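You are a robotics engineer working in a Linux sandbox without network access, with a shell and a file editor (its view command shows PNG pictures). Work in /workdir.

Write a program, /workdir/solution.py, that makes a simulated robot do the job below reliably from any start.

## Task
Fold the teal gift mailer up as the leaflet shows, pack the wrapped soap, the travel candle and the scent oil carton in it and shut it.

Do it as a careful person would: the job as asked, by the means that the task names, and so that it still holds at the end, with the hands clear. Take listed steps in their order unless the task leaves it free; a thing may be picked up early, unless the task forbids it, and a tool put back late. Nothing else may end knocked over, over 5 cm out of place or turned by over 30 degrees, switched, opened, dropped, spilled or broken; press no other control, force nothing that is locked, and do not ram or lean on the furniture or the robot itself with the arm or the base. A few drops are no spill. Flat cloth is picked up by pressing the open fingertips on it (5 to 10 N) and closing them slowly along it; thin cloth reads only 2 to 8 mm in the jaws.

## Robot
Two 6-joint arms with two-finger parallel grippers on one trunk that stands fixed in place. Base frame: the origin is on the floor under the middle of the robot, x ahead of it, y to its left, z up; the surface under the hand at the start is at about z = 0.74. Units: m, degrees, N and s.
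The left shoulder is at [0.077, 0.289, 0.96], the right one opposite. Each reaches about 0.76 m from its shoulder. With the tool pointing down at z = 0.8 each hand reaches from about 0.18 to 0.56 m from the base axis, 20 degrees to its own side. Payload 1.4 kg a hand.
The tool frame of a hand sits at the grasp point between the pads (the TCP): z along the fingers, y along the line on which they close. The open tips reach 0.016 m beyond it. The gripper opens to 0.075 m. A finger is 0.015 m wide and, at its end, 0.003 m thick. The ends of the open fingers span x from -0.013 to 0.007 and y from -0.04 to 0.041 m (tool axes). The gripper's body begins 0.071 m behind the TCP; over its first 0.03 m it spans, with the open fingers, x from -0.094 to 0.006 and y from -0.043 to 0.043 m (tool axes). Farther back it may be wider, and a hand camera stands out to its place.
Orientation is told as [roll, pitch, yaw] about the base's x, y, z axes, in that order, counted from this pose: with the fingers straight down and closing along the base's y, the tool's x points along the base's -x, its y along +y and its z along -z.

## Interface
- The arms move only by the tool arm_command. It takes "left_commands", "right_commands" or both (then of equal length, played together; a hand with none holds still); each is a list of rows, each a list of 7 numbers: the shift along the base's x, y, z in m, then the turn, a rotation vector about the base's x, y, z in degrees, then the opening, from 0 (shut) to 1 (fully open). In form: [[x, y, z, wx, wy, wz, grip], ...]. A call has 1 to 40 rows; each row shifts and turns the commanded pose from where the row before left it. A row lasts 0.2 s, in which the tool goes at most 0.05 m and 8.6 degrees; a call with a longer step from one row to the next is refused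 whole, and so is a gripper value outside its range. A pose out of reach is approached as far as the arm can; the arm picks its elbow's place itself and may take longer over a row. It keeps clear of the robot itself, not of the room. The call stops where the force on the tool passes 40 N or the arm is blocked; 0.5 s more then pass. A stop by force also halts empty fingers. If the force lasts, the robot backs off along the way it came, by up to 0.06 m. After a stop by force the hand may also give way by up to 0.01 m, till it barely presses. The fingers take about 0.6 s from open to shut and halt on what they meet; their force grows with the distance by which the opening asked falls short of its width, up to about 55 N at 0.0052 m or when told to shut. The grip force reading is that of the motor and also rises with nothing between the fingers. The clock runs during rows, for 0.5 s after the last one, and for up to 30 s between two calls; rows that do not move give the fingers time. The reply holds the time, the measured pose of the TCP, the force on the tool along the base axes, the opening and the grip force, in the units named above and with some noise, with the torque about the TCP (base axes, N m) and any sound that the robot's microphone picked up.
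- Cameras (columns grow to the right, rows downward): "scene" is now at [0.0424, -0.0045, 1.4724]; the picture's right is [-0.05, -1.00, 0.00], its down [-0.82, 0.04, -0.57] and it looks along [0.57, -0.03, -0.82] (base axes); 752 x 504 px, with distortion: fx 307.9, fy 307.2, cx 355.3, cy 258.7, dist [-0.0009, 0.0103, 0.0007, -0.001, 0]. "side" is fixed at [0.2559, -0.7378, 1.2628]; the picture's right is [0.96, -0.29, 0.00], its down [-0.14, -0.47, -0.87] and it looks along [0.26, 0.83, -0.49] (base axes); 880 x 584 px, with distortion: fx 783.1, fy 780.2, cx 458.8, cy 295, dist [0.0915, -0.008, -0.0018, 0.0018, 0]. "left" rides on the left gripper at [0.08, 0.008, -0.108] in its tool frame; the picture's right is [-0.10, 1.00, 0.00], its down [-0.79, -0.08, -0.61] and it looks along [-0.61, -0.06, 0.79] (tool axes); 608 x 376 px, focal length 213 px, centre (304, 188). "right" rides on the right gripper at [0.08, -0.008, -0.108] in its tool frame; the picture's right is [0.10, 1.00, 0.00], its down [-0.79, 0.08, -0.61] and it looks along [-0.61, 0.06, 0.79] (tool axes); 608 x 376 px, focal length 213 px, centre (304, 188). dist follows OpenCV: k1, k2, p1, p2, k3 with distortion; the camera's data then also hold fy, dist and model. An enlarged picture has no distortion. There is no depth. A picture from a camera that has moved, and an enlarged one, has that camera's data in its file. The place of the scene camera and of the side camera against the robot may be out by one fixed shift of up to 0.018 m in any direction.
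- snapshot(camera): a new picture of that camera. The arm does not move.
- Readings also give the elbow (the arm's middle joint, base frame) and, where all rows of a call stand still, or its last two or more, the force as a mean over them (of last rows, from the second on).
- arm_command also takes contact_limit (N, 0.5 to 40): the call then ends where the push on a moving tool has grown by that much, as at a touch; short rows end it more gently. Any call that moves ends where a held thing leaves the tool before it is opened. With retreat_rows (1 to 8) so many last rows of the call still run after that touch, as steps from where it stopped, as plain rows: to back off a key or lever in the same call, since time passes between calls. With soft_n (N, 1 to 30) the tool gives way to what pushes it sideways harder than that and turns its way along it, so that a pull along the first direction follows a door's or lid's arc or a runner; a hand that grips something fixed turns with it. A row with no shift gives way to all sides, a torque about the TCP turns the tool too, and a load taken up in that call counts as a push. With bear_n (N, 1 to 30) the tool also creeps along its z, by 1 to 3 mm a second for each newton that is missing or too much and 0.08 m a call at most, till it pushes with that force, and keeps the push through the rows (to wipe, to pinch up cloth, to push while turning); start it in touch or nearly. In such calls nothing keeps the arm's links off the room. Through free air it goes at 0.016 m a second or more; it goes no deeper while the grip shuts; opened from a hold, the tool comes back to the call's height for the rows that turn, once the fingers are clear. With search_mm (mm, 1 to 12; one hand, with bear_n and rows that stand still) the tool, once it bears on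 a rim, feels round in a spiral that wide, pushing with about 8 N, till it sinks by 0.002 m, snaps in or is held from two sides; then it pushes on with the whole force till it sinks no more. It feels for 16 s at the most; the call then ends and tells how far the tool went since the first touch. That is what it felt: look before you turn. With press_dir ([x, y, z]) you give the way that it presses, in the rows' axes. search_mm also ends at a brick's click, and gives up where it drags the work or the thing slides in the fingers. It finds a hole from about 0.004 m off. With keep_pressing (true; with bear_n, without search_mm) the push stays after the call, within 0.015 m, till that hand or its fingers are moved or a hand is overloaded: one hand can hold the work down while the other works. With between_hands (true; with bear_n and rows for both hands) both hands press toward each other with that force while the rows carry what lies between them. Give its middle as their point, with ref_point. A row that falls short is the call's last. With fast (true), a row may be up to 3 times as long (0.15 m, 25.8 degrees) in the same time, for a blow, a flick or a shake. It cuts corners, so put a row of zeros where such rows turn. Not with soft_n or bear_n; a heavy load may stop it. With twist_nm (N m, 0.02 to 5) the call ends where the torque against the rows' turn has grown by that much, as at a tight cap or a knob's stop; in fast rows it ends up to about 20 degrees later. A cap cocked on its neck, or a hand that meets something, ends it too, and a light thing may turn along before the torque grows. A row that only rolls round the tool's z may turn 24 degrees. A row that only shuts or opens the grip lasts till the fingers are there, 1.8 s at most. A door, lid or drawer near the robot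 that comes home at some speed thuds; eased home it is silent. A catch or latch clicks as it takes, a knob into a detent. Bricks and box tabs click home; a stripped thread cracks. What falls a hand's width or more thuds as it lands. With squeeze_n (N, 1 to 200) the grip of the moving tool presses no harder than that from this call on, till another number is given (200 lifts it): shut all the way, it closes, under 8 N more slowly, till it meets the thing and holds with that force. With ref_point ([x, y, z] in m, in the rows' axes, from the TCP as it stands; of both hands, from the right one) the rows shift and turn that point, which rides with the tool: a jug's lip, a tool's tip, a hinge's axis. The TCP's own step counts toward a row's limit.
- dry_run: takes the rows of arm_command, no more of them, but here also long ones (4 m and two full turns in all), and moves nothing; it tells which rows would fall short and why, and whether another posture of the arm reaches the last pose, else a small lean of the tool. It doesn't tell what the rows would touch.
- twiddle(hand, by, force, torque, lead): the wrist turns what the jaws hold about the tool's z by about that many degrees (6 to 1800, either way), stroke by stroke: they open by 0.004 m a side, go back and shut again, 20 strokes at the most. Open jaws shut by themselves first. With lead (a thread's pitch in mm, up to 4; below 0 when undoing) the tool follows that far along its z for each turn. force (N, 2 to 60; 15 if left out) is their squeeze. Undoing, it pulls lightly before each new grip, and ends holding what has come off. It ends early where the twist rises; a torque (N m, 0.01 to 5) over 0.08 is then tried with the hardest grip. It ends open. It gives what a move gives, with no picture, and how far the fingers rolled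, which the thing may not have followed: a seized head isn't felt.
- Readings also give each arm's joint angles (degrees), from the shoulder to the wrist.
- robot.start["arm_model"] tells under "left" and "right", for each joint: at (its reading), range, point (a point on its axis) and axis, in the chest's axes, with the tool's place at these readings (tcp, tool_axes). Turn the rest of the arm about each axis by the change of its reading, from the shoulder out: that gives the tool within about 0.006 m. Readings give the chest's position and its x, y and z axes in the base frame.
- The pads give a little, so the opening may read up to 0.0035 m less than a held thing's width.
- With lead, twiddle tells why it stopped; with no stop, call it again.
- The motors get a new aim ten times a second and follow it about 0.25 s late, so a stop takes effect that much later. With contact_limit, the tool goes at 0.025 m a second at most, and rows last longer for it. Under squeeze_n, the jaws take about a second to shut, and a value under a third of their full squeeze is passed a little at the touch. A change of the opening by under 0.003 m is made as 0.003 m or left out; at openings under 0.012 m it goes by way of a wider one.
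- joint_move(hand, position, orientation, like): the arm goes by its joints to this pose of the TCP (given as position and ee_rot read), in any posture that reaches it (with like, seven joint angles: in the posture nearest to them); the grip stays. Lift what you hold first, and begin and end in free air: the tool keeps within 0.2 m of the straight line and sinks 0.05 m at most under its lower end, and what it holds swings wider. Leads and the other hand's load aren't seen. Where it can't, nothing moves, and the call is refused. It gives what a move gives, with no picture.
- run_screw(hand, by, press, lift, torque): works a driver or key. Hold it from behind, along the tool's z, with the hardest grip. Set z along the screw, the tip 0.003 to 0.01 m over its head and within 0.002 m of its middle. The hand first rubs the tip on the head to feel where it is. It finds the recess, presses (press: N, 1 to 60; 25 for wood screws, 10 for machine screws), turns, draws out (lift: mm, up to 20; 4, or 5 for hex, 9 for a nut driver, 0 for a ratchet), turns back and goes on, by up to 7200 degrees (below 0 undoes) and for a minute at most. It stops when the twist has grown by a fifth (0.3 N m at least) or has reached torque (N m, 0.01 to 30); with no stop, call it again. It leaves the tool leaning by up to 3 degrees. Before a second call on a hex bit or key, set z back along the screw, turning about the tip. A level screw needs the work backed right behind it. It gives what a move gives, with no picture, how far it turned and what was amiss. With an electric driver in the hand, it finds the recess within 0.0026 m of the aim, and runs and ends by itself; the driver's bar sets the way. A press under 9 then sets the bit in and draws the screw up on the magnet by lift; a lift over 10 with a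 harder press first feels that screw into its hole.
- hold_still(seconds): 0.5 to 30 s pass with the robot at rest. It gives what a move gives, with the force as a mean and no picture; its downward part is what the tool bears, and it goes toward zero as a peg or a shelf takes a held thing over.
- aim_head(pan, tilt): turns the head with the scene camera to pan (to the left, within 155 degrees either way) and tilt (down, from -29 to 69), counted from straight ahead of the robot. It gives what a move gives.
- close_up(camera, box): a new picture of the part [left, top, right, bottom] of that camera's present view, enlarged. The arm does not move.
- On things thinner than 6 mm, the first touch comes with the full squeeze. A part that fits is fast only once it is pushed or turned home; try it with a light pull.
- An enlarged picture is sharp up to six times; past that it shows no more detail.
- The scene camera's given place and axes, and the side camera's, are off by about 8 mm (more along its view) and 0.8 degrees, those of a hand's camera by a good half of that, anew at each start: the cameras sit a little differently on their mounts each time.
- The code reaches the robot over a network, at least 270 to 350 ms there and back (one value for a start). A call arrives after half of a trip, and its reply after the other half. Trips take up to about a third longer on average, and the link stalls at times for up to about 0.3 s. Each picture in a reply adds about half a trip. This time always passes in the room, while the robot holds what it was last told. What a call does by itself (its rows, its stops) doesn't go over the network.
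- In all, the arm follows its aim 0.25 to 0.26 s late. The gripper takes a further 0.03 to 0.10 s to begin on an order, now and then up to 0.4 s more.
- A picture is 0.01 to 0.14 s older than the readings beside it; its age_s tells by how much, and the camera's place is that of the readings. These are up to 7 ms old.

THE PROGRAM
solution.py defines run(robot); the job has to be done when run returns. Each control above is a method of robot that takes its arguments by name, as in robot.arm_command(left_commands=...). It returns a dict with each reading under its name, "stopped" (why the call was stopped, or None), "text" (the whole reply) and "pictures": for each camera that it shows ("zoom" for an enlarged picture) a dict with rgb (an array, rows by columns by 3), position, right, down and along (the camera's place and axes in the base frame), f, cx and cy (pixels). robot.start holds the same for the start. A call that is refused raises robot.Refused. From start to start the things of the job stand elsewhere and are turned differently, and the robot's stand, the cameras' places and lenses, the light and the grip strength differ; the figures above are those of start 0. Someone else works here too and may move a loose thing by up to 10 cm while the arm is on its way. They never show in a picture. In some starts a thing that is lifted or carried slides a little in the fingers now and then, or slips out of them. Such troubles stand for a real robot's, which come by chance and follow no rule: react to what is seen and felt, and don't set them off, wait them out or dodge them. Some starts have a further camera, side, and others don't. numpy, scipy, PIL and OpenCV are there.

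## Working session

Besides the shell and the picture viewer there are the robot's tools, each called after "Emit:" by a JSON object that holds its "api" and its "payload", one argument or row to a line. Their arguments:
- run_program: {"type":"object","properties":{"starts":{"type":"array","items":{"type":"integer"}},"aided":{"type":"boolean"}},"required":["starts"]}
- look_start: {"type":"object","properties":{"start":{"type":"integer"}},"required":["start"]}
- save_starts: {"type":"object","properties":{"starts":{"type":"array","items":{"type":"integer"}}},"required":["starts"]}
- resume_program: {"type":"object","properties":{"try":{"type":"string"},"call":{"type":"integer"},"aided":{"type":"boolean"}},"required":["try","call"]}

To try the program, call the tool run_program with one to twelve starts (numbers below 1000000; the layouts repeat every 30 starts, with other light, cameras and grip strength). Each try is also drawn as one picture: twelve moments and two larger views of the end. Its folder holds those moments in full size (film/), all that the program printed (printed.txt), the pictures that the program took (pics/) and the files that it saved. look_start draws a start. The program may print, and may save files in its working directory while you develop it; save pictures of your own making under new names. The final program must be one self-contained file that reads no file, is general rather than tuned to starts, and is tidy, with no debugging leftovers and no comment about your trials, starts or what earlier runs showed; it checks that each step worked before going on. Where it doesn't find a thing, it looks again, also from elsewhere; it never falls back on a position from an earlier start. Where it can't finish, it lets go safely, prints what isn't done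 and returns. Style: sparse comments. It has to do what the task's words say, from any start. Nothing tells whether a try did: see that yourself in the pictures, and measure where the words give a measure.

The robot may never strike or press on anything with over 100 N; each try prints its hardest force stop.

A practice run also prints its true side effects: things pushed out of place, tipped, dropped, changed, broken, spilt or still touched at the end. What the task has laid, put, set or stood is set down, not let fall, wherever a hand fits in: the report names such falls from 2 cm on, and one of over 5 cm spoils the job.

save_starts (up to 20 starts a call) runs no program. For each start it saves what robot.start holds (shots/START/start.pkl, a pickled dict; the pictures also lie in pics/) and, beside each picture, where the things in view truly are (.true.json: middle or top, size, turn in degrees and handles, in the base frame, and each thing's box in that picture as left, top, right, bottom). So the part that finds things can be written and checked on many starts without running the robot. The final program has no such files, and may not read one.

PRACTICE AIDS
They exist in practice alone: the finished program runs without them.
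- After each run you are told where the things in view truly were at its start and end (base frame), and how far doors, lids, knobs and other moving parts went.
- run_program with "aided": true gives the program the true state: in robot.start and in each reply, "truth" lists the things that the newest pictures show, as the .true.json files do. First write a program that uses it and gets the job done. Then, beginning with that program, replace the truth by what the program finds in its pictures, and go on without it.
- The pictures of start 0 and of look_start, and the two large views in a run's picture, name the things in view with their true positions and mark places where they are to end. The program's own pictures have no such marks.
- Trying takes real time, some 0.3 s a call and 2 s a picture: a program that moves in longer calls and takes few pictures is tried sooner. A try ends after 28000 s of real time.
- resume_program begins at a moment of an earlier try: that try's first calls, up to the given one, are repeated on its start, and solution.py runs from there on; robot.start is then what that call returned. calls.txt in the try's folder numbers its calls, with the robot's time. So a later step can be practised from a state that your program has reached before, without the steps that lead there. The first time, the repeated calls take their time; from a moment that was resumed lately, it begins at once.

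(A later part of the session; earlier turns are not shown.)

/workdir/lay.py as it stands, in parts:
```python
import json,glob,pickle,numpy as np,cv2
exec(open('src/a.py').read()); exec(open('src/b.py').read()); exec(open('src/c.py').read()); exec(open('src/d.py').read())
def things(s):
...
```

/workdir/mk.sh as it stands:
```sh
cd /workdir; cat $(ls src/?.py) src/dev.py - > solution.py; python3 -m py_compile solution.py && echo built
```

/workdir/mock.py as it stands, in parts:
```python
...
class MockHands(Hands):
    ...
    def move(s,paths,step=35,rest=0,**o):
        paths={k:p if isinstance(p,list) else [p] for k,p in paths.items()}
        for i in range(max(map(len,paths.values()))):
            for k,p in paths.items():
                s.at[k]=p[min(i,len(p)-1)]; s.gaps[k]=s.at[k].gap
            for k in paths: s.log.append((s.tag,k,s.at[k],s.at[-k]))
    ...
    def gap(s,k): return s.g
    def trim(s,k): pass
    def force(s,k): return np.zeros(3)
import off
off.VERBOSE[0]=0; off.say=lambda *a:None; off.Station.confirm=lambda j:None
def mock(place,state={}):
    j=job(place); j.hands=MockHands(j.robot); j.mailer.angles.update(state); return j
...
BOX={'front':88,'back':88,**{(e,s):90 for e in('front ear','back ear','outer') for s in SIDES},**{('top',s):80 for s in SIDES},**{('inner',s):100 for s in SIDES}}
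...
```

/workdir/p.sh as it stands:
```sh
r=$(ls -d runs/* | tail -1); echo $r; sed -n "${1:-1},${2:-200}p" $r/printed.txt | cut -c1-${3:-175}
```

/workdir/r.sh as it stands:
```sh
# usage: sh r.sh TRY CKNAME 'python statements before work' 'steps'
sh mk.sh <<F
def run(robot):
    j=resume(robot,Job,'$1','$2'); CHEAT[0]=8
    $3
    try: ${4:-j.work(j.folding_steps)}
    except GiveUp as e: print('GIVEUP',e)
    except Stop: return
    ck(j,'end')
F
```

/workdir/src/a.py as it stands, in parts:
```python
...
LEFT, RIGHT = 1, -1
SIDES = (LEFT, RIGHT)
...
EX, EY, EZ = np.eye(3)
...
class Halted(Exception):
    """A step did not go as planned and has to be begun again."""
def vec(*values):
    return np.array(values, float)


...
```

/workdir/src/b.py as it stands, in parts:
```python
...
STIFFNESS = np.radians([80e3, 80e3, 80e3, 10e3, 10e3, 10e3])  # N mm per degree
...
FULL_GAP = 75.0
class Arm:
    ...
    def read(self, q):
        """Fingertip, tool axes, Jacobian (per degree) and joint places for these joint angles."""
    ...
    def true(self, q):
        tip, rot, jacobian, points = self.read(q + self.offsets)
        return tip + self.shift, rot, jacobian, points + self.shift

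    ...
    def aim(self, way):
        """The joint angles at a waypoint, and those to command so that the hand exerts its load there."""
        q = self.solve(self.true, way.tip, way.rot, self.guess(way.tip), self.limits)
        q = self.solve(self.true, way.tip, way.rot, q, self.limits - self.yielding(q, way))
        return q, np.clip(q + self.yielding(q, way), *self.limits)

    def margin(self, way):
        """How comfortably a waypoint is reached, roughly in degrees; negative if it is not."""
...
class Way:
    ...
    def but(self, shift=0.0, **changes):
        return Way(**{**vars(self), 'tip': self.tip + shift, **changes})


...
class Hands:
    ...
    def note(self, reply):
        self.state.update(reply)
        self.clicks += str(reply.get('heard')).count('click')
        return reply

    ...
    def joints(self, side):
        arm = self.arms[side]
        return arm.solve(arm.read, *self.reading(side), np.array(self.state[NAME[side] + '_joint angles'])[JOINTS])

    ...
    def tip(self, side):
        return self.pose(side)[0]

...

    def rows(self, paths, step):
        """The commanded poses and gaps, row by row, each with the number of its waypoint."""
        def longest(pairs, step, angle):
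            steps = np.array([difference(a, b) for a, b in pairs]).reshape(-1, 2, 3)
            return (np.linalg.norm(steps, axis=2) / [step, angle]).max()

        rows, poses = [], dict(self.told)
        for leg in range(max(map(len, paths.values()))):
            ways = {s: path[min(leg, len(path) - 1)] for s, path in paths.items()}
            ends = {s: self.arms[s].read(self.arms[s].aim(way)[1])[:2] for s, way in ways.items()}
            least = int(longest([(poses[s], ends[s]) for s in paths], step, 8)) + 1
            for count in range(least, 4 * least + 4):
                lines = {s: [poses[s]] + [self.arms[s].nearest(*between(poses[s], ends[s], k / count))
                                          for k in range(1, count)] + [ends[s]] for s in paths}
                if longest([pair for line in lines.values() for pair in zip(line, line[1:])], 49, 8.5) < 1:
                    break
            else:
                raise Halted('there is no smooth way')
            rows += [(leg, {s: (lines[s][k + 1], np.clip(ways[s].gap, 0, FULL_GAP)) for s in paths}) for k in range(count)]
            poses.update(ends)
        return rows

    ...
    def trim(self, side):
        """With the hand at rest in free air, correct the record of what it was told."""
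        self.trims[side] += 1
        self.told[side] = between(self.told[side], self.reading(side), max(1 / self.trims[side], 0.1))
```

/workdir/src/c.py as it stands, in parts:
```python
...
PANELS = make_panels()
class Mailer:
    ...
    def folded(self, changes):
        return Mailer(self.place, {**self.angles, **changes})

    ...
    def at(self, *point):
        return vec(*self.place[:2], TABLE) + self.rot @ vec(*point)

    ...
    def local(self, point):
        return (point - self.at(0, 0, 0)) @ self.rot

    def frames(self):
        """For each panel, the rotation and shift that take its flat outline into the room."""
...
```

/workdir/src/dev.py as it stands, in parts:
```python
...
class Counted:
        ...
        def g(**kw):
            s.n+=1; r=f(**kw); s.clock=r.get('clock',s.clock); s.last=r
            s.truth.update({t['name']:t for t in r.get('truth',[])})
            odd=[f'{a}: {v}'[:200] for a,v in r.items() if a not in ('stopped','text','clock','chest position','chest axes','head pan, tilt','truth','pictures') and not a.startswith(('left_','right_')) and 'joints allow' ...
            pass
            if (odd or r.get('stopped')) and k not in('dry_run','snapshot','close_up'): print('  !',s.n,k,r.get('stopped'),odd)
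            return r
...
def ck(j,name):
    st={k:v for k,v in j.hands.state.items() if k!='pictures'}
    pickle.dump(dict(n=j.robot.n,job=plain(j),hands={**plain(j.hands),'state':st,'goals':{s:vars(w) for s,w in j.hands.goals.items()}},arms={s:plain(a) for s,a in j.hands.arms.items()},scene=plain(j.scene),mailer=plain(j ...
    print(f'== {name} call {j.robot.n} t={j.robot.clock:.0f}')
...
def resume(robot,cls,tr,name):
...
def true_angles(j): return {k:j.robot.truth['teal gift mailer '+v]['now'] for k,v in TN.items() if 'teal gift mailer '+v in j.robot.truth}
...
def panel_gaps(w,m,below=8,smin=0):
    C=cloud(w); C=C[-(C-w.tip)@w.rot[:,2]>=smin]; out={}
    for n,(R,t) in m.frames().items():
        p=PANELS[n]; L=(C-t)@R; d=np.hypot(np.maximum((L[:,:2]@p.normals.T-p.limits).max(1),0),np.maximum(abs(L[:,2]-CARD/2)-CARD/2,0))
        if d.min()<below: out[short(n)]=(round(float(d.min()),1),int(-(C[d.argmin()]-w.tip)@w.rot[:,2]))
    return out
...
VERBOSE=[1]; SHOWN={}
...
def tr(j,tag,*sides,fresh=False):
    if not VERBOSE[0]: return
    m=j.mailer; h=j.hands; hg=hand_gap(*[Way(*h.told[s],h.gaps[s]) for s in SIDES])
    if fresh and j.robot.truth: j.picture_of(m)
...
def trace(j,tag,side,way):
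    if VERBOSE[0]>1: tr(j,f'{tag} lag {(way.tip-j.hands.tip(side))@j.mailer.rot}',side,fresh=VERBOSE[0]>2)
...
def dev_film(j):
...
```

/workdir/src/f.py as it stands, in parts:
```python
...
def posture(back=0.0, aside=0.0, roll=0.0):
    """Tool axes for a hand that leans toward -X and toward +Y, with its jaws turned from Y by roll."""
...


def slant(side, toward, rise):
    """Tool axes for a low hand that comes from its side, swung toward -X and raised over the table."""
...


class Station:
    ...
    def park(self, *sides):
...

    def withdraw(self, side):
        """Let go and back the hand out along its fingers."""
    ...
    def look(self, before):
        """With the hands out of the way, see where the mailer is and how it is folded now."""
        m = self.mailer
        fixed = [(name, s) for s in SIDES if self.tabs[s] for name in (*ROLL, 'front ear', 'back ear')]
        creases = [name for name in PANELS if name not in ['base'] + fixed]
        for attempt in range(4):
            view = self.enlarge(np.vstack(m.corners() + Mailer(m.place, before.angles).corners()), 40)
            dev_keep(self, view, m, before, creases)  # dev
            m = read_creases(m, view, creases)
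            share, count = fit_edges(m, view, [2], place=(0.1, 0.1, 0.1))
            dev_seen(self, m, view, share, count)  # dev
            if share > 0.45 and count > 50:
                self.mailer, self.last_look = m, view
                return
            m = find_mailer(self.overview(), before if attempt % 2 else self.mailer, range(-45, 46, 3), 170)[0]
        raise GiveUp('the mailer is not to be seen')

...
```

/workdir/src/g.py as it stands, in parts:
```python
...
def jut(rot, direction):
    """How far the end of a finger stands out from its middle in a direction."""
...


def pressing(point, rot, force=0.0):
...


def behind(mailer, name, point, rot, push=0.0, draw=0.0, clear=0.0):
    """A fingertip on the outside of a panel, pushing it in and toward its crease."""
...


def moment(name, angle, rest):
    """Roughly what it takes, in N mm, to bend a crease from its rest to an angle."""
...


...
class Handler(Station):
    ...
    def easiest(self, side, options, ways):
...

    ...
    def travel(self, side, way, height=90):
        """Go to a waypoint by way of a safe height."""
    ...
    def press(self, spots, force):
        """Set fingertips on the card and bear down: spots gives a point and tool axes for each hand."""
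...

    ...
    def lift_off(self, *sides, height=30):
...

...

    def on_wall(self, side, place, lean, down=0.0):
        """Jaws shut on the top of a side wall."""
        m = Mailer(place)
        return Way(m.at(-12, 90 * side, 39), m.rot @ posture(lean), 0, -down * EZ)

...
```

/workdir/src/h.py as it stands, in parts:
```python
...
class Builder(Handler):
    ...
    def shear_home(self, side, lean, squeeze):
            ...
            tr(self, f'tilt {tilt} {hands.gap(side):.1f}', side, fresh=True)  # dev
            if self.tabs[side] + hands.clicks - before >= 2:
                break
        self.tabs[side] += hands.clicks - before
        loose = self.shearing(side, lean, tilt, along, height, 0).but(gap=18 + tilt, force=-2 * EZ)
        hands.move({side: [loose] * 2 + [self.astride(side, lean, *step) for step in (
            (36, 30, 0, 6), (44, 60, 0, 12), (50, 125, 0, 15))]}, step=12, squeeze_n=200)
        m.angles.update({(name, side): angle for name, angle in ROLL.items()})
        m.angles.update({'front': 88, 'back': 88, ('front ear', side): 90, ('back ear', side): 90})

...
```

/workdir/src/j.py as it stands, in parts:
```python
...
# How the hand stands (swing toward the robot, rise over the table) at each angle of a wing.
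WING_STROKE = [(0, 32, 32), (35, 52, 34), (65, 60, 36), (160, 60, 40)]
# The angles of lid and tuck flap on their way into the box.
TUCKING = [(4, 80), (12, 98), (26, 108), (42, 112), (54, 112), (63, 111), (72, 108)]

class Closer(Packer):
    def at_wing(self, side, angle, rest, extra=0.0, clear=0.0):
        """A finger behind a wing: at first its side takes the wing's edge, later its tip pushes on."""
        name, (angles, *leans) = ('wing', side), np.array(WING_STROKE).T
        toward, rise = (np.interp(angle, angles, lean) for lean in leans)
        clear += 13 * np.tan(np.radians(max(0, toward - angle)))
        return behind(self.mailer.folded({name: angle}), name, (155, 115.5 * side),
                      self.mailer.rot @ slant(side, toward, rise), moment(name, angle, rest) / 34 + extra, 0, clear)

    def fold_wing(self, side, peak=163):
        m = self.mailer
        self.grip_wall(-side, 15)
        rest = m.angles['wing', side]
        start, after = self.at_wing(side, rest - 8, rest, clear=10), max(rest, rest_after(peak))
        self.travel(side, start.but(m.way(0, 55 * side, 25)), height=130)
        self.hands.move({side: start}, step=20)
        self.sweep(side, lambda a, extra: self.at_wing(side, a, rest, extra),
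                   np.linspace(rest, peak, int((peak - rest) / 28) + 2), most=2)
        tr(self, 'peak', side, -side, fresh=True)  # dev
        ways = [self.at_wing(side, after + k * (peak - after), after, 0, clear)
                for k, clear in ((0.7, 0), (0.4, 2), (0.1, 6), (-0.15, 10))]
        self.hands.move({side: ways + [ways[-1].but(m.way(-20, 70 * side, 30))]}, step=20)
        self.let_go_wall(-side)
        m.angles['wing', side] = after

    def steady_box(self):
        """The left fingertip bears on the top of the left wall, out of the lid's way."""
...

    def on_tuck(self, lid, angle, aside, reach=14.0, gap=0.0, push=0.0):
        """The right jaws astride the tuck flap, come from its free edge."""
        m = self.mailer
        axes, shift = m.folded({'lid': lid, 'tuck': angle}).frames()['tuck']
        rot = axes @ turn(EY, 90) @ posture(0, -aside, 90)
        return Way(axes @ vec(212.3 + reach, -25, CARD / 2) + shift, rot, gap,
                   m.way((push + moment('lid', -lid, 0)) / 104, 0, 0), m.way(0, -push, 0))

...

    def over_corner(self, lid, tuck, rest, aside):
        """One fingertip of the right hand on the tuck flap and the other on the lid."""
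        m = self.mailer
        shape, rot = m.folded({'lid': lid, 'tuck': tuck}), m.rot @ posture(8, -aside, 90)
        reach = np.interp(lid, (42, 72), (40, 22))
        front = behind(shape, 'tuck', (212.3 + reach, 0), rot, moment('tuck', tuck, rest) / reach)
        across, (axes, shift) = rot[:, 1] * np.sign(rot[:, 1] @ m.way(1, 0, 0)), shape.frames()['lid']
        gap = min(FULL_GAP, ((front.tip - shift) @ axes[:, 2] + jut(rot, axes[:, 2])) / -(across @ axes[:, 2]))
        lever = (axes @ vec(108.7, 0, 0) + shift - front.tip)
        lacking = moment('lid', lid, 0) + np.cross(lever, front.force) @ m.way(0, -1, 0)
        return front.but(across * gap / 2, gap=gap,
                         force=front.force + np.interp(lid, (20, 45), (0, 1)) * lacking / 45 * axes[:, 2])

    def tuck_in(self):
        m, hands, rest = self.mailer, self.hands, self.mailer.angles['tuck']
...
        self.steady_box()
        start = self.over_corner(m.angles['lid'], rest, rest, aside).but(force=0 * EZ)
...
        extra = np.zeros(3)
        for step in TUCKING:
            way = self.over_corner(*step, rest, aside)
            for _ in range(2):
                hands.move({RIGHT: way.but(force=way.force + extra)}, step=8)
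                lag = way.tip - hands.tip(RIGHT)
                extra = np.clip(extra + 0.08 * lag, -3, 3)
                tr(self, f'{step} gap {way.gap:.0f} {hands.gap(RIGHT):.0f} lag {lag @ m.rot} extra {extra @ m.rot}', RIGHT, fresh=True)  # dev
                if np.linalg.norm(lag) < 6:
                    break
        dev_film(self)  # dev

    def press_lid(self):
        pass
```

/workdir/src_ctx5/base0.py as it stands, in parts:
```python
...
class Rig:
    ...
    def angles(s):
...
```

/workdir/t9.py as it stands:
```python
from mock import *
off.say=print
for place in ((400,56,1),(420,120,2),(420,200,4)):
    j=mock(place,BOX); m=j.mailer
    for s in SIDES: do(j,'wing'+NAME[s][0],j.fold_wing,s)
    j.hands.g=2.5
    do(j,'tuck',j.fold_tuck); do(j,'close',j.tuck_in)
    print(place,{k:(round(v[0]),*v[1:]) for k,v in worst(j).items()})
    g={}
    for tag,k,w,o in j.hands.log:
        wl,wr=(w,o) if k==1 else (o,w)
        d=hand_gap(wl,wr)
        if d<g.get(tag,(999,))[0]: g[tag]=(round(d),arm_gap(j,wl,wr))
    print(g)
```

```bash
cd /workdir
python3 - <<'E'
s=open('src/j.py').read()
a=s.index("    def over_corner"); b=s.index("    def press_lid")
s=s[:a]+'''    def over_corner(self, lid, tuck, rest, aside):
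        """One fingertip of the right hand on the tuck flap and the other on the lid."""
        m = self.mailer
        shape, rot = m.folded({'lid': lid, 'tuck': tuck}), m.rot @ posture(8, -aside, 90)
        reach = np.interp(lid, (50, 72), (35, 22))
        front = behind(shape, 'tuck', (212.3 + reach, 0), rot, moment('tuck', tuck, rest) / reach)
        across, (axes, shift) = rot[:, 1] * np.sign(rot[:, 1] @ m.way(1, 0, 0)), shape.frames()['lid']
        lever = front.tip - axes @ vec(108.7, 0, 0) - shift
        gap = min(FULL_GAP, (lever @ axes[:, 2] + jut(rot, axes[:, 2])) / -(across @ axes[:, 2]))
        lacking = moment('lid', lid, 0) + np.cross(lever, front.force) @ axes[:, 1]
        return front.but(across * gap / 2, gap=gap,
                         force=front.force + max(0, lacking) / ((lever + gap * across) @ axes[:, 0]) * axes[:, 2])

    def on_lid(self, lid, back, aside, force):
        """The far fingertip of the open right hand on the lid."""
        m = self.mailer
        rot = m.rot @ posture(back, -aside, 90)
        way = behind(m.folded({'lid': lid}), 'lid', (148, 0), rot, force)
        return way.but(-FULL_GAP / 2 * rot[:, 1] * np.sign(rot[:, 1] @ m.way(1, 0, 0)), gap=FULL_GAP)

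    def tuck_in(self):
        m, hands, rest = self.mailer, self.hands, self.mailer.angles['tuck']
        aside = self.easiest(RIGHT, (36, 45, 54), lambda a: [self.over_corner(*step, rest, a) for step in TUCKING[::3]])
        self.steady_box()
        start = self.over_corner(m.angles['lid'], rest, rest, aside).but(force=0 * EZ)
        self.travel(RIGHT, start.but(15 * EZ), height=200)
        offset = np.zeros(3)
        for step in TUCKING:
            way = self.over_corner(*step, rest, aside)
            for _ in range(3):
                hands.move({RIGHT: way.but(offset)}, step=8)
                lag = way.tip - hands.tip(RIGHT)
                offset = np.clip(offset + 0.7 * lag, -vec(35, 10, 8), vec(35, 10, 8))
                tr(self, f'{step} gap {way.gap:.0f} lag {lag @ m.rot} off {offset @ m.rot}', RIGHT, fresh=True)  # dev
                if np.linalg.norm(lag) < 4:
                    break
        dev_film(self)  # dev
        for step in ((74, 4, 6), (78, -5, 7), (85, -6, 8), (90, -6, 10)):  # dev
            hands.move({RIGHT: self.on_lid(step[0], step[1], aside, step[2])}, step=6)
            tr(self, f'{step}', RIGHT, fresh=True)  # dev
        dev_film(self)  # dev

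'''+s[b:]
s=s.replace("TUCKING = [(4, 80), (12, 98), (26, 108), (42, 112), (54, 112), (63, 111), (72, 108)]","TUCKING = [(8, 80), (16, 96), (27, 104), (38, 108), (49, 111), (58, 112), (65, 111), (72, 108)]")
open('src/j.py','w').write(s)
s=open('src/f.py').read()
s=s.replace('''        creases = [name for name in PANELS if name not in ['base'] + fixed]''','''        fixed += ['base'] + ['front', 'back'] * all(self.tabs.values())
        creases = [name for name in PANELS if name not in fixed]''')
open('src/f.py','w').write(s)
s=open('src/h.py').read()
s=s.replace("{'front': 88, 'back': 88,","{'front': 89, 'back': 89,")
open('src/h.py','w').write(s)
E
cat > t10.py <<'E'
from mock import *
j=mock((400,56,1),{**BOX,('wing',1):87,('wing',-1):87}); m=j.mailer
for step in [(-4,60)]+TUCKING:
    w=j.over_corner(*step,60,36); mm=m.folded({'lid':step[0],'tuck':step[1]})
    print(step,m.local(w.tip),round(w.gap),w.force@m.rot,panel_gaps(w,mm,6,0),panel_gaps(w,mm,6,15))
for step in ((74, 4, 6), (78, -5, 7), (85, -6, 8), (90, -6, 10)):
    w=j.on_lid(step[0],step[1],36,step[2]); mm=m.folded({'lid':step[0],'tuck':175-step[0]})
    print(step,m.local(w.tip),round(w.gap),w.force@m.rot,panel_gaps(w,mm,8,0),j.hands.arms[RIGHT].margin(w))
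E
python3 t10.py
sh r.sh 055_start3 bent "j.mailer.angles.update({'back':89,'front':89,'lid':-3}); j.look(j.mailer); j.untouched=False" "j.tuck_in(); ck(j,'in'); j.lift_off(RIGHT,height=40); tr(j,'off',RIGHT,fresh=True); j.withdraw(LEFT); j.park(*SIDES); j.look(j.mailer.folded({})); dev_film(j)"
```

```text
(-4, 60) [ 57.1  -1.1 184.7] 32 [0. 0. 0.] {'tuck': (0.0, 0)} {'tuck': (4.7, 15)}
(8, 80) [ 28.8  -1.2 168.1] 37 [-0.2  0.  -2.2] {'lid': (4.4, 0), 'tuck': (0.0, 0)} {}
(16, 96) [ 15.8  -1.3 150.8] 39 [ 0.6  0.  -3.9] {'lid': (1.0, 2), 'tuck': (0.0, 0)} {'lid': (4.2, 17), 'tuck': (5.1, 17)}
(27, 104) [  2.7  -1.4 133.1] 41 [ 1.6  0.  -4.1] {'lid': (0.3, 0), 'tuck': (1.2, 2)} {'lid': (3.9, 15)}
(38, 108) [ -6.2  -1.5 115.7] 45 [ 2.   0.  -3.9] {'lid': (1.0, 2), 'tuck': (1.2, 0)} {}
(49, 111) [-10.4  -1.7  97.6] 52 [ 2.3 -0.  -3.8] {'lid': (0.0, 0), 'tuck': (0.2, 0)} {}
(58, 112) [-12.3  -1.8  87.2] 54 [ 3.  -0.  -4.3] {'lid': (0.0, 0), 'tuck': (1.4, 2)} {'tuck': (5.6, 17)}
(65, 111) [-13.4  -1.9  79.7] 57 [ 3.9 -0.  -4.8] {'lid': (0.1, 0), 'tuck': (1.3, 0)} {'lid': (5.9, 15), 'tuck': (4.2, 15)}
(72, 108) [-13.4  -2.1  72.2] 63 [ 5.4 -0.  -5.4] {'lid': (0.0, 0), 'tuck': (1.2, 0)} {'lid': (3.8, 15), 'tuck': (3.5, 15)}
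(74, 4, 6) [-17.3   1.2  71. ] 75 [-1.9  0.  -5.7] {'lid': (0.0, 0)} 62.07436160887584
(78, -5, 7) [-18.3  -1.6  72.4] 75 [-1.7 -0.  -6.8] {'lid': (0.0, 0)} 52.94698138579834
(85, -6, 8) [-19.7  -1.9  68.3] 75 [-1.   0.  -7.9] {'lid': (0.0, 0)} 53.19754076135639
(90, -6, 10) [-20.5  -1.9  64.9] 75 [ -0.3  -0.  -10. ] {'lid': (0.0, 0)} 53.88316043613099
built
```

```bash
cd /workdir
python3 - <<'E'
s=open('src/j.py').read()
s=s.replace("def fold_wing(self, side, peak=163):","def fold_wing(self, side, peak=163, dwell=0):")
s=s.replace("""        tr(self, 'peak', side, -side, fresh=True)  # dev
        ways = [self.at_wing""","""        tr(self, 'peak', side, -side, fresh=True)  # dev
        if dwell: self.hands.note(self.robot.hold_still(seconds=dwell)); tr(self, 'dwelt', side, fresh=True)  # dev
        ways = [self.at_wing""")
open('src/j.py','w').write(s)
E
sh mk.sh <<'E'
def run(robot):
    j=resume(robot,Job,'052_start3','end'); CHEAT[0]=2; VERBOSE[0]=3
    j.mailer.angles.update(front=89,back=89); j.look(j.mailer)
    def w(*a):
        j.untouched=False; j.fold_wing(*a); j.park(*SIDES); j.look(j.mailer.folded({})); t=true_angles(j); print('   REST',a,t['wing',1],t['wing',-1]); 
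    w(RIGHT,163,0); w(LEFT,163,20); VERBOSE[0]=1; ck(j,'w2'); w(RIGHT,163,0); w(RIGHT,163,20); w(LEFT,175,0)
    j.robot.hold_still(seconds=30); j.look(j.mailer); t=true_angles(j); print(t['wing',1],t['wing',-1])
    ck(j,'end')
E
```

```text
built
```

Emit:
{"api": "resume_program", "payload": {
  "try": "052_start3",
  "call": 300,
  "aided": true
}}

```text
start 3: the program ran to its end; ended at 996 s after 102 calls; force stops 0; side effects: none; picture: runs/056_start3/film.png
truly, at the start (base frame, m): teal gift mailer middle [0.424, 0.196, 0.741], turned -98.0 degrees; wrapped soap middle [0.323, -0.21, 0.759], turned -77.0 degrees; teal gift mailer inside top [0.428, 0.195, 0.743], turned -98.0 degrees; travel candle middle [0.413, -0.198, 0.761], turned -80.0 degrees; scent oil carton middle [0.495, -0.176, 0.761], turned -85.0 degrees; teal gift mailer right front ear middle [0.33, 0.094, 0.741], turned to -0.0 degrees (shut 90.0, open 0.0); teal gift mailer right outer wall middle [0.408, 0.076, 0.741], turned to -0.0 degrees (shut 90.0, open 0.0); teal gift mailer right wall top middle [0.404, 0.045, 0.741], turned to 0.0 degrees (shut 90.0, open 0.0); teal gift mailer front wall middle [0.344, 0.207, 0.741], turned to 0.0 degrees (shut 90.0, open 0.0); teal gift mailer right inner wall middle [0.4, 0.015, 0.741], turned to 0.0 degrees (shut 90.0, open 0.0); teal gift mailer right back ear middle [0.489, 0.073, 0.741], turned to 0.0 degrees (shut 90.0, open 0.0); teal gift mailer back wall middle [0.505, 0.185, 0.741], turned to -0.0 degrees (shut 90.0, open 0.0); teal gift mailer left front ear middle [0.36, 0.319, 0.741], turned to -0.0 degrees (shut 90.0, open 0.0); teal gift mailer left outer wall middle [0.44, 0.316, 0.741], turned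 to -0.0 degrees (shut 90.0, open 0.0); teal gift mailer right lid wing middle [0.572, 0.073, 0.741], turned to 0.0 degrees (shut 90.0, open 0.0); teal gift mailer left wall top middle [0.444, 0.346, 0.741], turned to 0.0 degrees (shut 90.0, open 0.0)
truly, at the end (base frame, m): teal gift mailer middle [0.407, 0.048, 0.741], turned -90.0 degrees; wrapped soap middle [0.408, 0.051, 0.753], turned 3.0 degrees; teal gift mailer inside top [0.411, 0.048, 0.743], turned -90.0 degrees; travel candle middle [0.41, 0.002, 0.755], turned -16.0 degrees; scent oil carton middle [0.402, 0.101, 0.755], turned 180.0 degrees; gift goods board middle [0.412, -0.194, 0.744], turned -80.0 degrees; teal gift mailer left wall top middle [0.407, 0.138, 0.797], turned to 82.0 degrees (shut 90.0, open 0.0); teal gift mailer left front ear middle [0.377, 0.138, 0.768], turned to 89.5 degrees (shut 90.0, open 0.0); teal gift mailer left outer wall middle [0.407, 0.142, 0.769], turned to 89.5 degrees (shut 90.0, open 0.0); teal gift mailer left lid wing middle [0.444, 0.128, 0.851], turned to 95.2 degrees (shut 90.0, open 0.0); teal gift mailer left inner wall middle [0.407, 0.135, 0.77], turned to 97.2 degrees (shut 90.0, open 0.0); teal gift mailer front wall middle [0.353, 0.048, 0.769], turned to 89.6 degrees (shut 90.0, open 0.0); teal gift mailer right wall top middle [0.407, -0.042, 0.797], turned to 85.3 degrees (shut 90.0, open 0.0); teal gift mailer right front ear middle [0.376, -0.042, 0.768], turned to 89.5 degrees (shut 90.0, open 0.0); teal gift mailer tuck flap middle [0.467, 0.048, 0.925], turned to 0.2 degrees (shut 90.0, open 0.0)
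truly, parts that move: teal gift mailer right front ear turns from 90 (shut) to 0 (open) degrees: -0 at the start, -0 to 89.6 on the way, 89.5 at the end; teal gift mailer right outer wall turns from 90 (shut) to 0 (open) degrees: -0 at the start, -0 to 90 on the way, 89.5 at the end; teal gift mailer right wall top turns from 90 (shut) to 0 (open) degrees: 0 at the start, 0 to 85.6 on the way, 85.3 at the end; teal gift mailer front wall turns from 90 (shut) to 0 (open) degrees: 0 at the start, 0 to 89.6 on the way, 89.6 at the end; teal gift mailer right inner wall turns from 90 (shut) to 0 (open) degrees: 0 at the start, 0 to 95 on the way, 94.4 at the end; teal gift mailer right back ear turns from 90 (shut) to 0 (open) degrees: 0 at the start, 0 to 89.6 on the way, 89.5 at the end; teal gift mailer back wall turns from 90 (shut) to 0 (open) degrees: -0 at the start, -0 to 91.1 on the way, 89.2 at the end; teal gift mailer left front ear turns from 90 (shut) to 0 (open) degrees: -0 at the start, -0 to 90 on the way, 89.5 at the end
45. -90. 112.] F[-3.2  4.8  2.2] |  | [405.  42.   1.] 
    a108 extra 2.0 lag [-22.2  13.   -9.2] r:[ 45. -90. 112.] F[-3.   5.1  2.1] |  | [405.  42.   1.] 
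    a136 extra 1.4 lag [-28.1  23.2 -10.6] r:[ 59. -83. 113.] F[ 0.5  6.7 -0.2] | lid=0 Rwi=70 | [410.  46.   4.] 
    a163 extra 0.0 lag [-31.2  26.4 -11.3] r:[ 75. -77. 114.] F[0.1 4.7 0.2] | lid=-5 Rwi=76 | [413.  48.   6.] 
  peak r:[ 75. -77. 114.] F[0.1 4.7 0.2] l:[-11.  93.  38.] F[ -1.7  -0.1 -13.4] |  | [413.  48.   6.] 
  look 328 [406.3  63.2   1.3] 0.54/145 lid=4 Lwi=12 Rto=85 Rwi=41 | off [ 0.3 17.2  0.3] Lwi 12!=7
   REST (-1, 163, 0) 7.4 41.2
    a33 extra 0.0 lag [8.9 5.6 7.5] l:[ 36. 111.  94.] F[-2.4  0.3  0.9] | back=91 lid=1 Lin=98 Lwi=44 Rin=95 Rwi=35 | [405.  48.   2.] 
    a59 extra 0.0 lag [2.5 1.7 2.3] l:[ 26. 105.  99.] F[-1.6 -2.  -0.2] | Lwi=65 | [405.  48.   2.] 
    a85 extra 0.0 lag [6.1 8.1 3. ] l:[14. 84. 97.] F[-2.1  0.5  1.7] | Lwi=102 | [405.  47.   2.] 
    a111 extra 0.0 lag [6.2 8.  1.2] l:[13. 67. 99.] F[-0.5  0.3  1.1] | lid=-5 | [405.  47.   2.] 
    a137 extra 0.0 lag [ 3.   5.3 -0.5] l:[ 24.  54. 101.] F[ 1.2 -0.1  0.7] | lid=-8 Lwi=121 | [405.  47.   2.] 
    a163 extra 0.2 lag [2.7 4.3 0.5] l:[ 38.  46. 101.] F[1.4 1.1 1.1] | back=86 lid=-10 Lwi=135 | [407.  48.   1.] 
  peak l:[ 38.  46. 101.] F[1.4 1.1 1.1] r:[ -9. -88.  42.] F[  0.2   0.2 -16. ] |  | [407.  48.   1.] 
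  dwelt l:[ 38.  46. 101.] F[1.1 1.5 1.5] |  | [407.  48.   1.] 
  look 353 [408.   65.6   0.5] 0.53/140 lid=-1 Lwi=65 Rwi=34 | off [ 1.  17.6  0.5] 
   REST (1, 163, 20) 64.7 34.9
== w2 call 353 t=836
  peak r:[ 55. -46. 115.] F[ 0.5 -0.6  1. ] l:[-11.  87.  41.] F[ -0.    0.3 -15.7] | back=89 lid=-5 Lwi=72 Rin=94 Rwi=172 | [407.  48.   0.] 
  look 369 [407.4  65.6   0.2] 0.50/124 tuck=3 Lwi=73 Rwi=90 | off [ 0.4 17.6  0.2] 
   REST (-1, 163, 0) 72.0 91.4
  peak r:[ 54. -45. 114.] F[ 0.6 -0.7  0.8] l:[-12.  88.  38.] F[ -0.6   0.4 -14.3] | Lto=82 | [406.  48.   0.] 
  dwelt r:[ 55. -46. 113.] F[-0.4 -1.5  1.6] |  | [407.  48.   0.] 
  look 385 [407.5  65.5   0.4] 0.47/124 Rwi=101 | off [ 0.5 17.5  0.4] 
   REST (-1, 163, 20) 72.0 103.5
  peak l:[ 58.  50. 109.] F[ 2.4 -0.7 -0.9] r:[ -9. -89.  41.] F[ -0.    0.2 -15.7] | lid=-8 Lwi=172 Rin=95 Rwi=88 | [407.  48.   0.] 
  look 400 [406.9  66.   -0. ] 0.50/131 Lwi=95 Rwi=86 | off [-0.1 18.  -0. ] tuck 5!=0
   REST (1, 175, 0) 95.2 87.5
  look 402 [407.4  65.9   0. ] 0.51/133  | off [ 0.4 17.9  0. ] tuck 4!=0
95.2 87.5
== end call 402 t=995
```

```bash
cd /workdir && sh p.sh 1 26 170
```

```text
runs/056_start3
  look 301 [406.6  58.8   1.3] 0.51/140 front=89 back=89 Lfrea=90 Lbaea=90 Lou=90 Lto=80 Lin=100 Lwi=7 Rfrea=90 Rbaea=90 Rou=90 Rto=80 Rin=100 | off [ 0.6 17.8  0.3] Rto 
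    a27 extra 0.0 lag [ 6.2 -3.9  9.3] r:[  47. -114.   93.] F[-2.6 -0.6  1.9] | front=89 back=89 lid=-1 Lfrea=90 Lbaea=90 Lou=90 Lto=81 Lin=100 Lwi=7 Rfrea=90 Rbaea=90 R
    a54 extra 0.0 lag [ 3.7 -3.9  8.3] r:[  31. -105.   94.] F[-4.3 -1.3  3.9] | Rwi=53 | [404.  41.   0.] 
    a81 extra 0.5 lag [-9.3  2.1 -1.5] r:[ 33. -97. 105.] F[-4.9  0.3  3.4] | Rwi=66 | [403.  41.   0.] 
    a108 extra 1.7 lag [-20.8  14.8  -8.1] r:[ 43. -91. 111.] F[-2.1  4.9  0.5] | Rwi=64 | [405.  42.   1.] 
    a108 extra 2.0 lag [-22.2  13.3  -8.7] r:[ 45. -90. 112.] F[-3.2  4.8  2.2] |  | [405.  42.   1.] 
    a108 extra 2.0 lag [-22.2  13.   -9.2] r:[ 45. -90. 112.] F[-3.   5.1  2.1] |  | [405.  42.   1.] 
    a136 extra 1.4 lag [-28.1  23.2 -10.6] r:[ 59. -83. 113.] F[ 0.5  6.7 -0.2] | lid=0 Rwi=70 | [410.  46.   4.] 
    a163 extra 0.0 lag [-31.2  26.4 -11.3] r:[ 75. -77. 114.] F[0.1 4.7 0.2] | lid=-5 Rwi=76 | [413.  48.   6.] 
  peak r:[ 75. -77. 114.] F[0.1 4.7 0.2] l:[-11.  93.  38.] F[ -1.7  -0.1 -13.4] |  | [413.  48.   6.] 
  look 328 [406.3  63.2   1.3] 0.54/145 lid=4 Lwi=12 Rto=85 Rwi=41 | off [ 0.3 17.2  0.3] Lwi 12!=7
   REST (-1, 163, 0) 7.4 41.2
    a33 extra 0.0 lag [8.9 5.6 7.5] l:[ 36. 111.  94.] F[-2.4  0.3  0.9] | back=91 lid=1 Lin=98 Lwi=44 Rin=95 Rwi=35 | [405.  48.   2.] 
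    a59 extra 0.0 lag [2.5 1.7 2.3] l:[ 26. 105.  99.] F[-1.6 -2.  -0.2] | Lwi=65 | [405.  48.   2.] 
    a85 extra 0.0 lag [6.1 8.1 3. ] l:[14. 84. 97.] F[-2.1  0.5  1.7] | Lwi=102 | [405.  47.   2.] 
    a111 extra 0.0 lag [6.2 8.  1.2] l:[13. 67. 99.] F[-0.5  0.3  1.1] | lid=-5 | [405.  47.   2.] 
    a137 extra 0.0 lag [ 3.   5.3 -0.5] l:[ 24.  54. 101.] F[ 1.2 -0.1  0.7] | lid=-8 Lwi=121 | [405.  47.   2.] 
    a163 extra 0.2 lag [2.7 4.3 0.5] l:[ 38.  46. 101.] F[1.4 1.1 1.1] | back=86 lid=-10 Lwi=135 | [407.  48.   1.] 
  peak l:[ 38.  46. 101.] F[1.4 1.1 1.1] r:[ -9. -88.  42.] F[  0.2   0.2 -16. ] |  | [407.  48.   1.] 
  dwelt l:[ 38.  46. 101.] F[1.1 1.5 1.5] |  | [407.  48.   1.] 
  look 353 [408.   65.6   0.5] 0.53/140 lid=-1 Lwi=65 Rwi=34 | off [ 1.  17.6  0.5] 
   REST (1, 163, 20) 64.7 34.9
== w2 call 353 t=836
  peak r:[ 55. -46. 115.] F[ 0.5 -0.6  1. ] l:[-11.  87.  41.] F[ -0.    0.3 -15.7] | back=89 lid=-5 Lwi=72 Rin=94 Rwi=172 | [407.  48.   0.] 
  look 369 [407.4  65.6   0.2] 0.50/124 tuck=3 Lwi=73 Rwi=90 | off [ 0.4 17.6  0.2] 
   REST (-1, 163, 0) 72.0 91.4
```

```bash
cd /workdir
python3 - <<'E'
s=open('src/b.py').read()
s=s.replace('''    def rows(self, paths, step):''','''    def stiffness(self, side):
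        """The force on the fingertip for each mm that it is pushed off its aim."""
        lever = self.arms[side].true(self.joints(side))[2][:3]
        return np.linalg.inv(np.degrees(lever) / STIFFNESS @ lever.T)

    def rows(self, paths, step):''')
open('src/b.py','w').write(s)
s=open('src/g.py').read()
s=s.replace('''    def on_wall(self''','''    def follow(self, side, ways, most=4.0):
        """Take the fingertip through the waypoints, with more force where it is held back. Returns its last lag."""
        hands, extra, self.untouched = self.hands, np.zeros(3), False
        for way in ways:
            for _ in range(3):
                hands.move({side: way.but(force=way.force + extra)}, step=10)
                lag = way.tip - hands.tip(side)
                extra += 0.6 * hands.stiffness(side) @ lag
                extra *= min(1, most / np.linalg.norm(extra))
                trace(self, f'  gap {way.gap:.0f} extra {extra @ self.mailer.rot}', side, way)  # dev
                if np.linalg.norm(lag) < 4.5:
                    break
            if np.linalg.norm(lag) > 16:
                break
        return np.linalg.norm(lag)

    def on_wall(self''')
open('src/g.py','w').write(s)
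s=open('src/j.py').read()
a=s.index("    def at_wing"); b=s.index("    def on_tuck")
s=s[:a]+'''    def steady_box(self, side):
        """A fingertip bears on the top of a side wall, out of the lid's way."""
        m = self.mailer
        point = m.at(-15, 90 * side, 57)
        self.press({side: (point, self.easiest(side, [m.rot @ posture(back, 30 * side) for back in (28, 36)],
                                               lambda rot: [pressing(point, rot, 18)]))}, 18)

    def at_wing(self, side, angle, rest, clear=0.0):
        """A finger behind a wing: at first its side takes the wing's edge, later its tip pushes on."""
        name, (angles, *leans) = ('wing', side), np.array(WING_STROKE).T
        toward, rise = (np.interp(angle, angles, lean) for lean in leans)
        clear += 12 * np.tan(np.radians(max(0, toward - angle)))
        shape = self.mailer.folded({name: angle, 'lid': self.mailer.angles['lid'] - np.interp(angle, (100, 160), (0, 7))})
        return behind(shape, name, (160, 116.5 * side), self.mailer.rot @ slant(side, toward, rise),
                      moment(name, angle, rest) / 42, 0, clear)

    def fold_wing(self, side, peak=178):
        m, rest = self.mailer, self.mailer.angles['wing', side]
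        self.steady_box(-side)
        start = self.at_wing(side, rest - 8, rest, clear=10)
        self.travel(side, start.but(m.way(0, 55 * side, 25)), height=130)
        self.hands.move({side: start}, step=20)
        self.follow(side, [self.at_wing(side, a, rest) for a in np.arange(peak, rest + 5, -16)[::-1]])
        tr(self, 'peak', side, -side, fresh=True)  # dev
        ways = [self.at_wing(side, angle, 100, clear) for angle, clear in ((150, 0), (125, 0), (100, 3), (80, 10))]
        self.hands.move({side: ways + [ways[-1].but(m.way(-20, 70 * side, 30))]}, step=10)
        self.withdraw(-side)
        m.angles['wing', side] = 97

'''+s[b:]
s=s.replace("self.steady_box()","self.steady_box(LEFT)")
a=s.index("        offset = np.zeros(3)"); b=s.index("        dev_film(self)  # dev")
s=s[:a]+'''        if self.follow(RIGHT, [self.over_corner(*step, rest, aside) for step in TUCKING]) > 16:
            raise Halted('the lid does not go down')
'''+s[b:]
s=s.replace("(65, 60, 36), (160, 60, 40)]","(70, 66, 36), (160, 66, 40)]")
open('src/j.py','w').write(s)
s=open('mock.py').read()
s=s.replace("    def trim(s,k): pass","    def trim(s,k): pass\n    def stiffness(s,k): return np.eye(3)*1e-3\n    def tip(s,k): return s.at[k].tip+1e-3")
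open('mock.py','w').write(s)
E
cat >> t9.py <<'E'
j=mock((400,56,1),BOX); j.steady_box(LEFT); w=j.hands.at[LEFT]
for st in ({},{('wing',1):85},{('wing',1):90,'lid':40,'tuck':110},{('wing',1):90,'lid':80,'tuck':95}): print(panel_gaps(w,j.mailer.folded(st),25,0))
E
python3 t9.py
sh mk.sh <<'E'
def run(robot):
    j=resume(robot,Job,'052_start3','end'); CHEAT[0]=8; VERBOSE[0]=3
    j.mailer.angles.update(front=89,back=89); j.look(j.mailer)
    def do(f,*a):
        j.untouched=False; ck(j,f.__name__+str(a[0] if a else '')); f(*a); j.park(*SIDES); j.look(j.mailer.folded({})); t=true_angles(j); print('   REST',a,t['wing',1],t['wing',-1],t['lid'],t['tuck']); 
    do(j.fold_wing,RIGHT); do(j.fold_wing,LEFT); VERBOSE[0]=0; do(j.fold_tuck); VERBOSE[0]=3
    ck(j,'bent')
    try: j.tuck_in()
    except Halted as e: print('HALTED',e)
    ck(j,'in'); j.lift_off(RIGHT,height=40); tr(j,'off',RIGHT,fresh=True); j.withdraw(LEFT); j.park(*SIDES); j.look(j.mailer.folded({})); dev_film(j)
    ck(j,'end')
E
```

```text
   tuck -25 30
(400, 56, 1) {'wingl': (8, -1, [-15, -90, 60]), 'wingr': (5, 1, [-15, 90, 60]), 'tuck': (5, 1, [-15, 90, 60]), 'close': (5, 1, [-15, 90, 60])}
{'wingl': (80, '191(3.9,3.0)/88/80'), 'wingr': (80, '196(3.9,3.0)/88/80'), 'tuck': (69, '123(4.9,4.9)/91/69'), 'close': (56, '114(4.9,4.9)/81/56')}
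   tuck -25 54
(420, 120, 2) {'wingl': (19, -1, [-15, -90, 60]), 'wingr': (15, -1, [41, -54, 109]), 'tuck': (12, -1, [89, -25, 149]), 'close': (0, -1, [48, -1, 200])}
{'wingl': (80, '194(3.9,3.0)/88/80'), 'wingr': (80, '196(1.0,3.0)/88/80'), 'tuck': (110, '203(3.9,4.9)/140/110'), 'close': (56, '114(4.9,4.9)/81/56')}
   posture (-5, 54) -2.3067595683149875
   tuck -5 54
(420, 200, 4) {'wingl': (21, -1, [-214, -627, 180]), 'wingr': (12, -1, [41, -54, 109]), 'tuck': (-2, -1, [60, -25, 173]), 'close': (0, -1, [49, -1, 200])}
{'wingl': (80, '187(1.0,3.0)/88/80'), 'wingr': (80, '181(1.0,3.0)/88/80'), 'tuck': (110, '208(1.0,4.9)/140/110'), 'close': (85, '166(1.0,4.9)/111/85')}
{'Lfrea': (5.4, 0), 'Lou': (0.0, 3), 'Lto': (0.0, 0), 'Lin': (2.4, 2), 'Lwi': (22.3, 70)}
{'Lfrea': (5.4, 0), 'Lou': (0.0, 3), 'Lto': (0.0, 0), 'Lin': (2.4, 2), 'Lwi': (11.2, 54)}
{'lid': (14.3, 44), 'tuck': (20.0, 45), 'Lfrea': (5.4, 0), 'Lou': (0.0, 3), 'Lto': (0.0, 0), 'Lin': (2.4, 2), 'Lwi': (6.0, 2)}
{'lid': (6.0, 2), 'tuck': (19.0, 35), 'Lfrea': (5.4, 0), 'Lou': (0.0, 3), 'Lto': (0.0, 0), 'Lin': (2.4, 2), 'Lwi': (6.0, 3)}
built
```

Emit:
{"api": "resume_program", "payload": {
  "try": "052_start3",
  "call": 300,
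  "aided": true
}}

```text
start 3: the program crashed; ended at 953 s after 161 calls; force stops 0; side effects: gift mailer is still touched; gift mailer lid is still touched; gift mailer flap is still touched; gift mailer right side is still touched; picture: runs/057_start3/film.png
truly, at the start (base frame, m): teal gift mailer middle [0.424, 0.196, 0.741], turned -98.0 degrees; wrapped soap middle [0.323, -0.21, 0.759], turned -77.0 degrees; teal gift mailer inside top [0.428, 0.195, 0.743], turned -98.0 degrees; travel candle middle [0.413, -0.198, 0.761], turned -80.0 degrees; scent oil carton middle [0.495, -0.176, 0.761], turned -85.0 degrees; teal gift mailer right front ear middle [0.33, 0.094, 0.741], turned to -0.0 degrees (shut 90.0, open 0.0); teal gift mailer right outer wall middle [0.408, 0.076, 0.741], turned to -0.0 degrees (shut 90.0, open 0.0); teal gift mailer right wall top middle [0.404, 0.045, 0.741], turned to 0.0 degrees (shut 90.0, open 0.0); teal gift mailer front wall middle [0.344, 0.207, 0.741], turned to 0.0 degrees (shut 90.0, open 0.0); teal gift mailer right inner wall middle [0.4, 0.015, 0.741], turned to 0.0 degrees (shut 90.0, open 0.0); teal gift mailer right back ear middle [0.489, 0.073, 0.741], turned to 0.0 degrees (shut 90.0, open 0.0); teal gift mailer back wall middle [0.505, 0.185, 0.741], turned to -0.0 degrees (shut 90.0, open 0.0); teal gift mailer left front ear middle [0.36, 0.319, 0.741], turned to -0.0 degrees (shut 90.0, open 0.0); teal gift mailer left outer wall middle [0.44, 0.316, 0.741], turned to -0.0 degrees (shut 90.0, open 0.0); teal gift mailer right lid wing middle [0.572, 0.073, 0.741], turned to 0.0 degrees (shut 90.0, open 0.0); teal gift mailer left wall top middle [0.444, 0.346, 0.741],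 turned to 0.0 degrees (shut 90.0, open 0.0)
truly, at the end (base frame, m): teal gift mailer middle [0.256, -0.364, 0.81], turned 180.0 degrees; wrapped soap middle [0.293, -0.385, 0.805], turned -97.0 degrees; teal gift mailer inside top [0.256, -0.369, 0.81], turned 180.0 degrees; travel candle middle [0.245, -0.396, 0.815], turned -108.0 degrees; scent oil carton middle [0.328, -0.382, 0.798], turned 83.0 degrees; teal gift mailer tuck flap middle [0.288, -0.431, 0.931], turned to 116.8 degrees (shut 90.0, open 0.0); teal gift mailer lid middle [0.276, -0.445, 0.888], turned to 14.2 degrees (shut 90.0, open 0.0); teal gift mailer left lid wing middle [0.353, -0.427, 0.872], turned to 100.8 degrees (shut 90.0, open 0.0); teal gift mailer right lid wing middle [0.185, -0.43, 0.916], turned to 47.9 degrees (shut 90.0, open 0.0); teal gift mailer right wall top middle [0.182, -0.386, 0.882], turned to 89.5 degrees (shut 90.0, open 0.0); teal gift mailer back wall middle [0.257, -0.425, 0.814], turned to 89.3 degrees (shut 90.0, open 0.0); teal gift mailer left wall top middle [0.356, -0.387, 0.836], turned to 92.2 degrees (shut 90.0, open 0.0); teal gift mailer front wall middle [0.268, -0.325, 0.855], turned to 89.5 degrees (shut 90.0, open 0.0); teal gift mailer right inner wall middle [0.179, -0.375, 0.858], turned to 89.8 degrees (shut 90.0, open 0.0); teal gift mailer right back ear middle [0.172, -0.403, 0.845], turned to 89.5 degrees (shut 90.0, open 0.0); teal gift mailer right outer wall middle [0.172, -0.375, 0.859], turned to 89.5 degrees (shut 90.0, open 0.0)
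truly, parts that move: teal gift mailer right front ear turns from 90 (shut) to 0 (open) degrees: -0 at the start, -0 to 90 on the way, 89.5 at the end; teal gift mailer right outer wall turns from 90 (shut) to 0 (open) degrees: -0 at the start, -0 to 90.5 on the way, 89.5 at the end; teal gift mailer right wall top turns from 90 (shut) to 0 (open) degrees: 0 at the start, 0 to 89.5 on the way, 89.5 at the end; teal gift mailer front wall turns from 90 (shut) to 0 (open) degrees: 0 at the start, 0 to 89.5 on the way, 89.5 at the end; teal gift mailer right inner wall turns from 90 (shut) to 0 (open) degrees: 0 at the start, 0 to 94 on the way, 89.8 at the end; teal gift mailer right back ear turns from 90 (shut) to 0 (open) degrees: 0 at the start, 0 to 90 on the way, 89.5 at the end; teal gift mailer back wall turns from 90 (shut) to 0 (open) degrees: -0 at the start, -0 to 91.4 on the way, 89.3 at the end; teal gift mailer left front ear turns from 90 (shut) to 0 (open) degrees: -0 at the start, -0 to 90.1 on the way, 89.5 at the end
1 | [404.  39.   0.] 
    gap 42 extra [-1.8  0.1  0.7] lag [-5.5 -0.1 -2.9] r:[  6.  -1. 135.] F[-0.   0.1 -3.8] |  | [404.  39.   0.] 
    gap 42 extra [-2.1  0.1  0.6] lag [-4.4 -0.4 -2.1] r:[  5.  -1. 134.] F[-0.4  0.1 -3.8] |  | [404.  39.   0.] 
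    gap 46 extra [-2.6  0.5 -0.5] lag [-11.4  -1.9  -9.9] r:[  3.   0. 124.] F[-0.3  1.  -5.2] | lid=23 tuck=117 Rto=87 | [404.  39.   0.] 
    gap 46 extra [-3.1  0.8 -1.5] lag [-10.8  -2.   -9.5] r:[  3.   0. 124.] F[-1.   1.1 -6.1] | Rwi=44 | [404.  39.   0.] 
    gap 46 extra [-3.3  1.  -2. ] lag [-9.8 -2.1 -8.1] r:[  2.   1. 122.] F[-1.7  1.2 -6.5] | lid=24 Rto=89 Rwi=45 | [404.  39.   0.] 
    gap 52 extra [-2.7  1.1 -2.7] lag [-15.2  -5.1 -16.1] r:[  4.   3. 112.] F[-1.7  1.9 -8.5] |  | [404.  39.   0.] 
    gap 52 extra [-2.5  1.  -3. ] lag [-15.9  -5.  -14.8] r:[  4.   3. 111.] F[-1.2  1.8 -8.7] | Rwi=46 | [404.  39.   0.] 
    gap 52 extra [-2.3  0.9 -3.1] lag [-16.   -5.1 -14.8] r:[  4.   3. 111.] F[-1.1  1.8 -8.8] |  | [404.  39.   0.] 
HALTED the lid does not go down
== in call 449 t=935
  off r:[  5.   1. 136.] F[-1.9 -2.3  4.4] | lid=13 tuck=99 Rwi=48 | [400.  37.  -3.] 
  look 454 [403.3  57.2   0.1] 0.00/0 lid=36 tuck=78 Lwi=18 | off [ 147.3  421.2 -269.9] lid 36!=14 tuck 78!=117 Lto 88!=92 Lwi 18!=101 Rto 80!=90 Rin 100!=90 Rwi 40!=48
  look 456 [276.   40.   36.1] 0.00/0 lid=120 tuck=56 Lwi=103 Rwi=54 | off [  20.   404.  -233.9] lid 120!=14 tuck 56!=117 Lto 88!=92 Rto 80!=90 Rin 100!=90 Rwi 54!=48
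  look 458 [272.   48.   24.1] 0.00/0 lid=36 tuck=78 Rwi=40 | off [  16.   412.  -245.9] lid 36!=14 tuck 78!=117 Lto 88!=92 Rto 80!=90 Rin 100!=90 Rwi 40!=48
  look 460 [280.  -16.    3.1] 0.00/0  | off [  24.   348.  -266.9] lid 36!=14 tuck 78!=117 Lto 88!=92 Rto 80!=90 Rin 100!=90 Rwi 40!=48
Traceback (most recent call last):
  File "solution.py", line 1820, in run
    ck(j,'in'); j.lift_off(RIGHT,height=40); tr(j,'off',RIGHT,fresh=True); j.withdraw(LEFT); j.park(*SIDES); j.look(j.mailer.folded({})); dev_film(j)
                                                                                                             ~~~~~~^^^^^^^^^^^^^^^^^^^^^
  File "solution.py", line 897, in look
    raise GiveUp('the mailer is not to be seen')
<run_path>.GiveUp: the mailer is not to be seen
```

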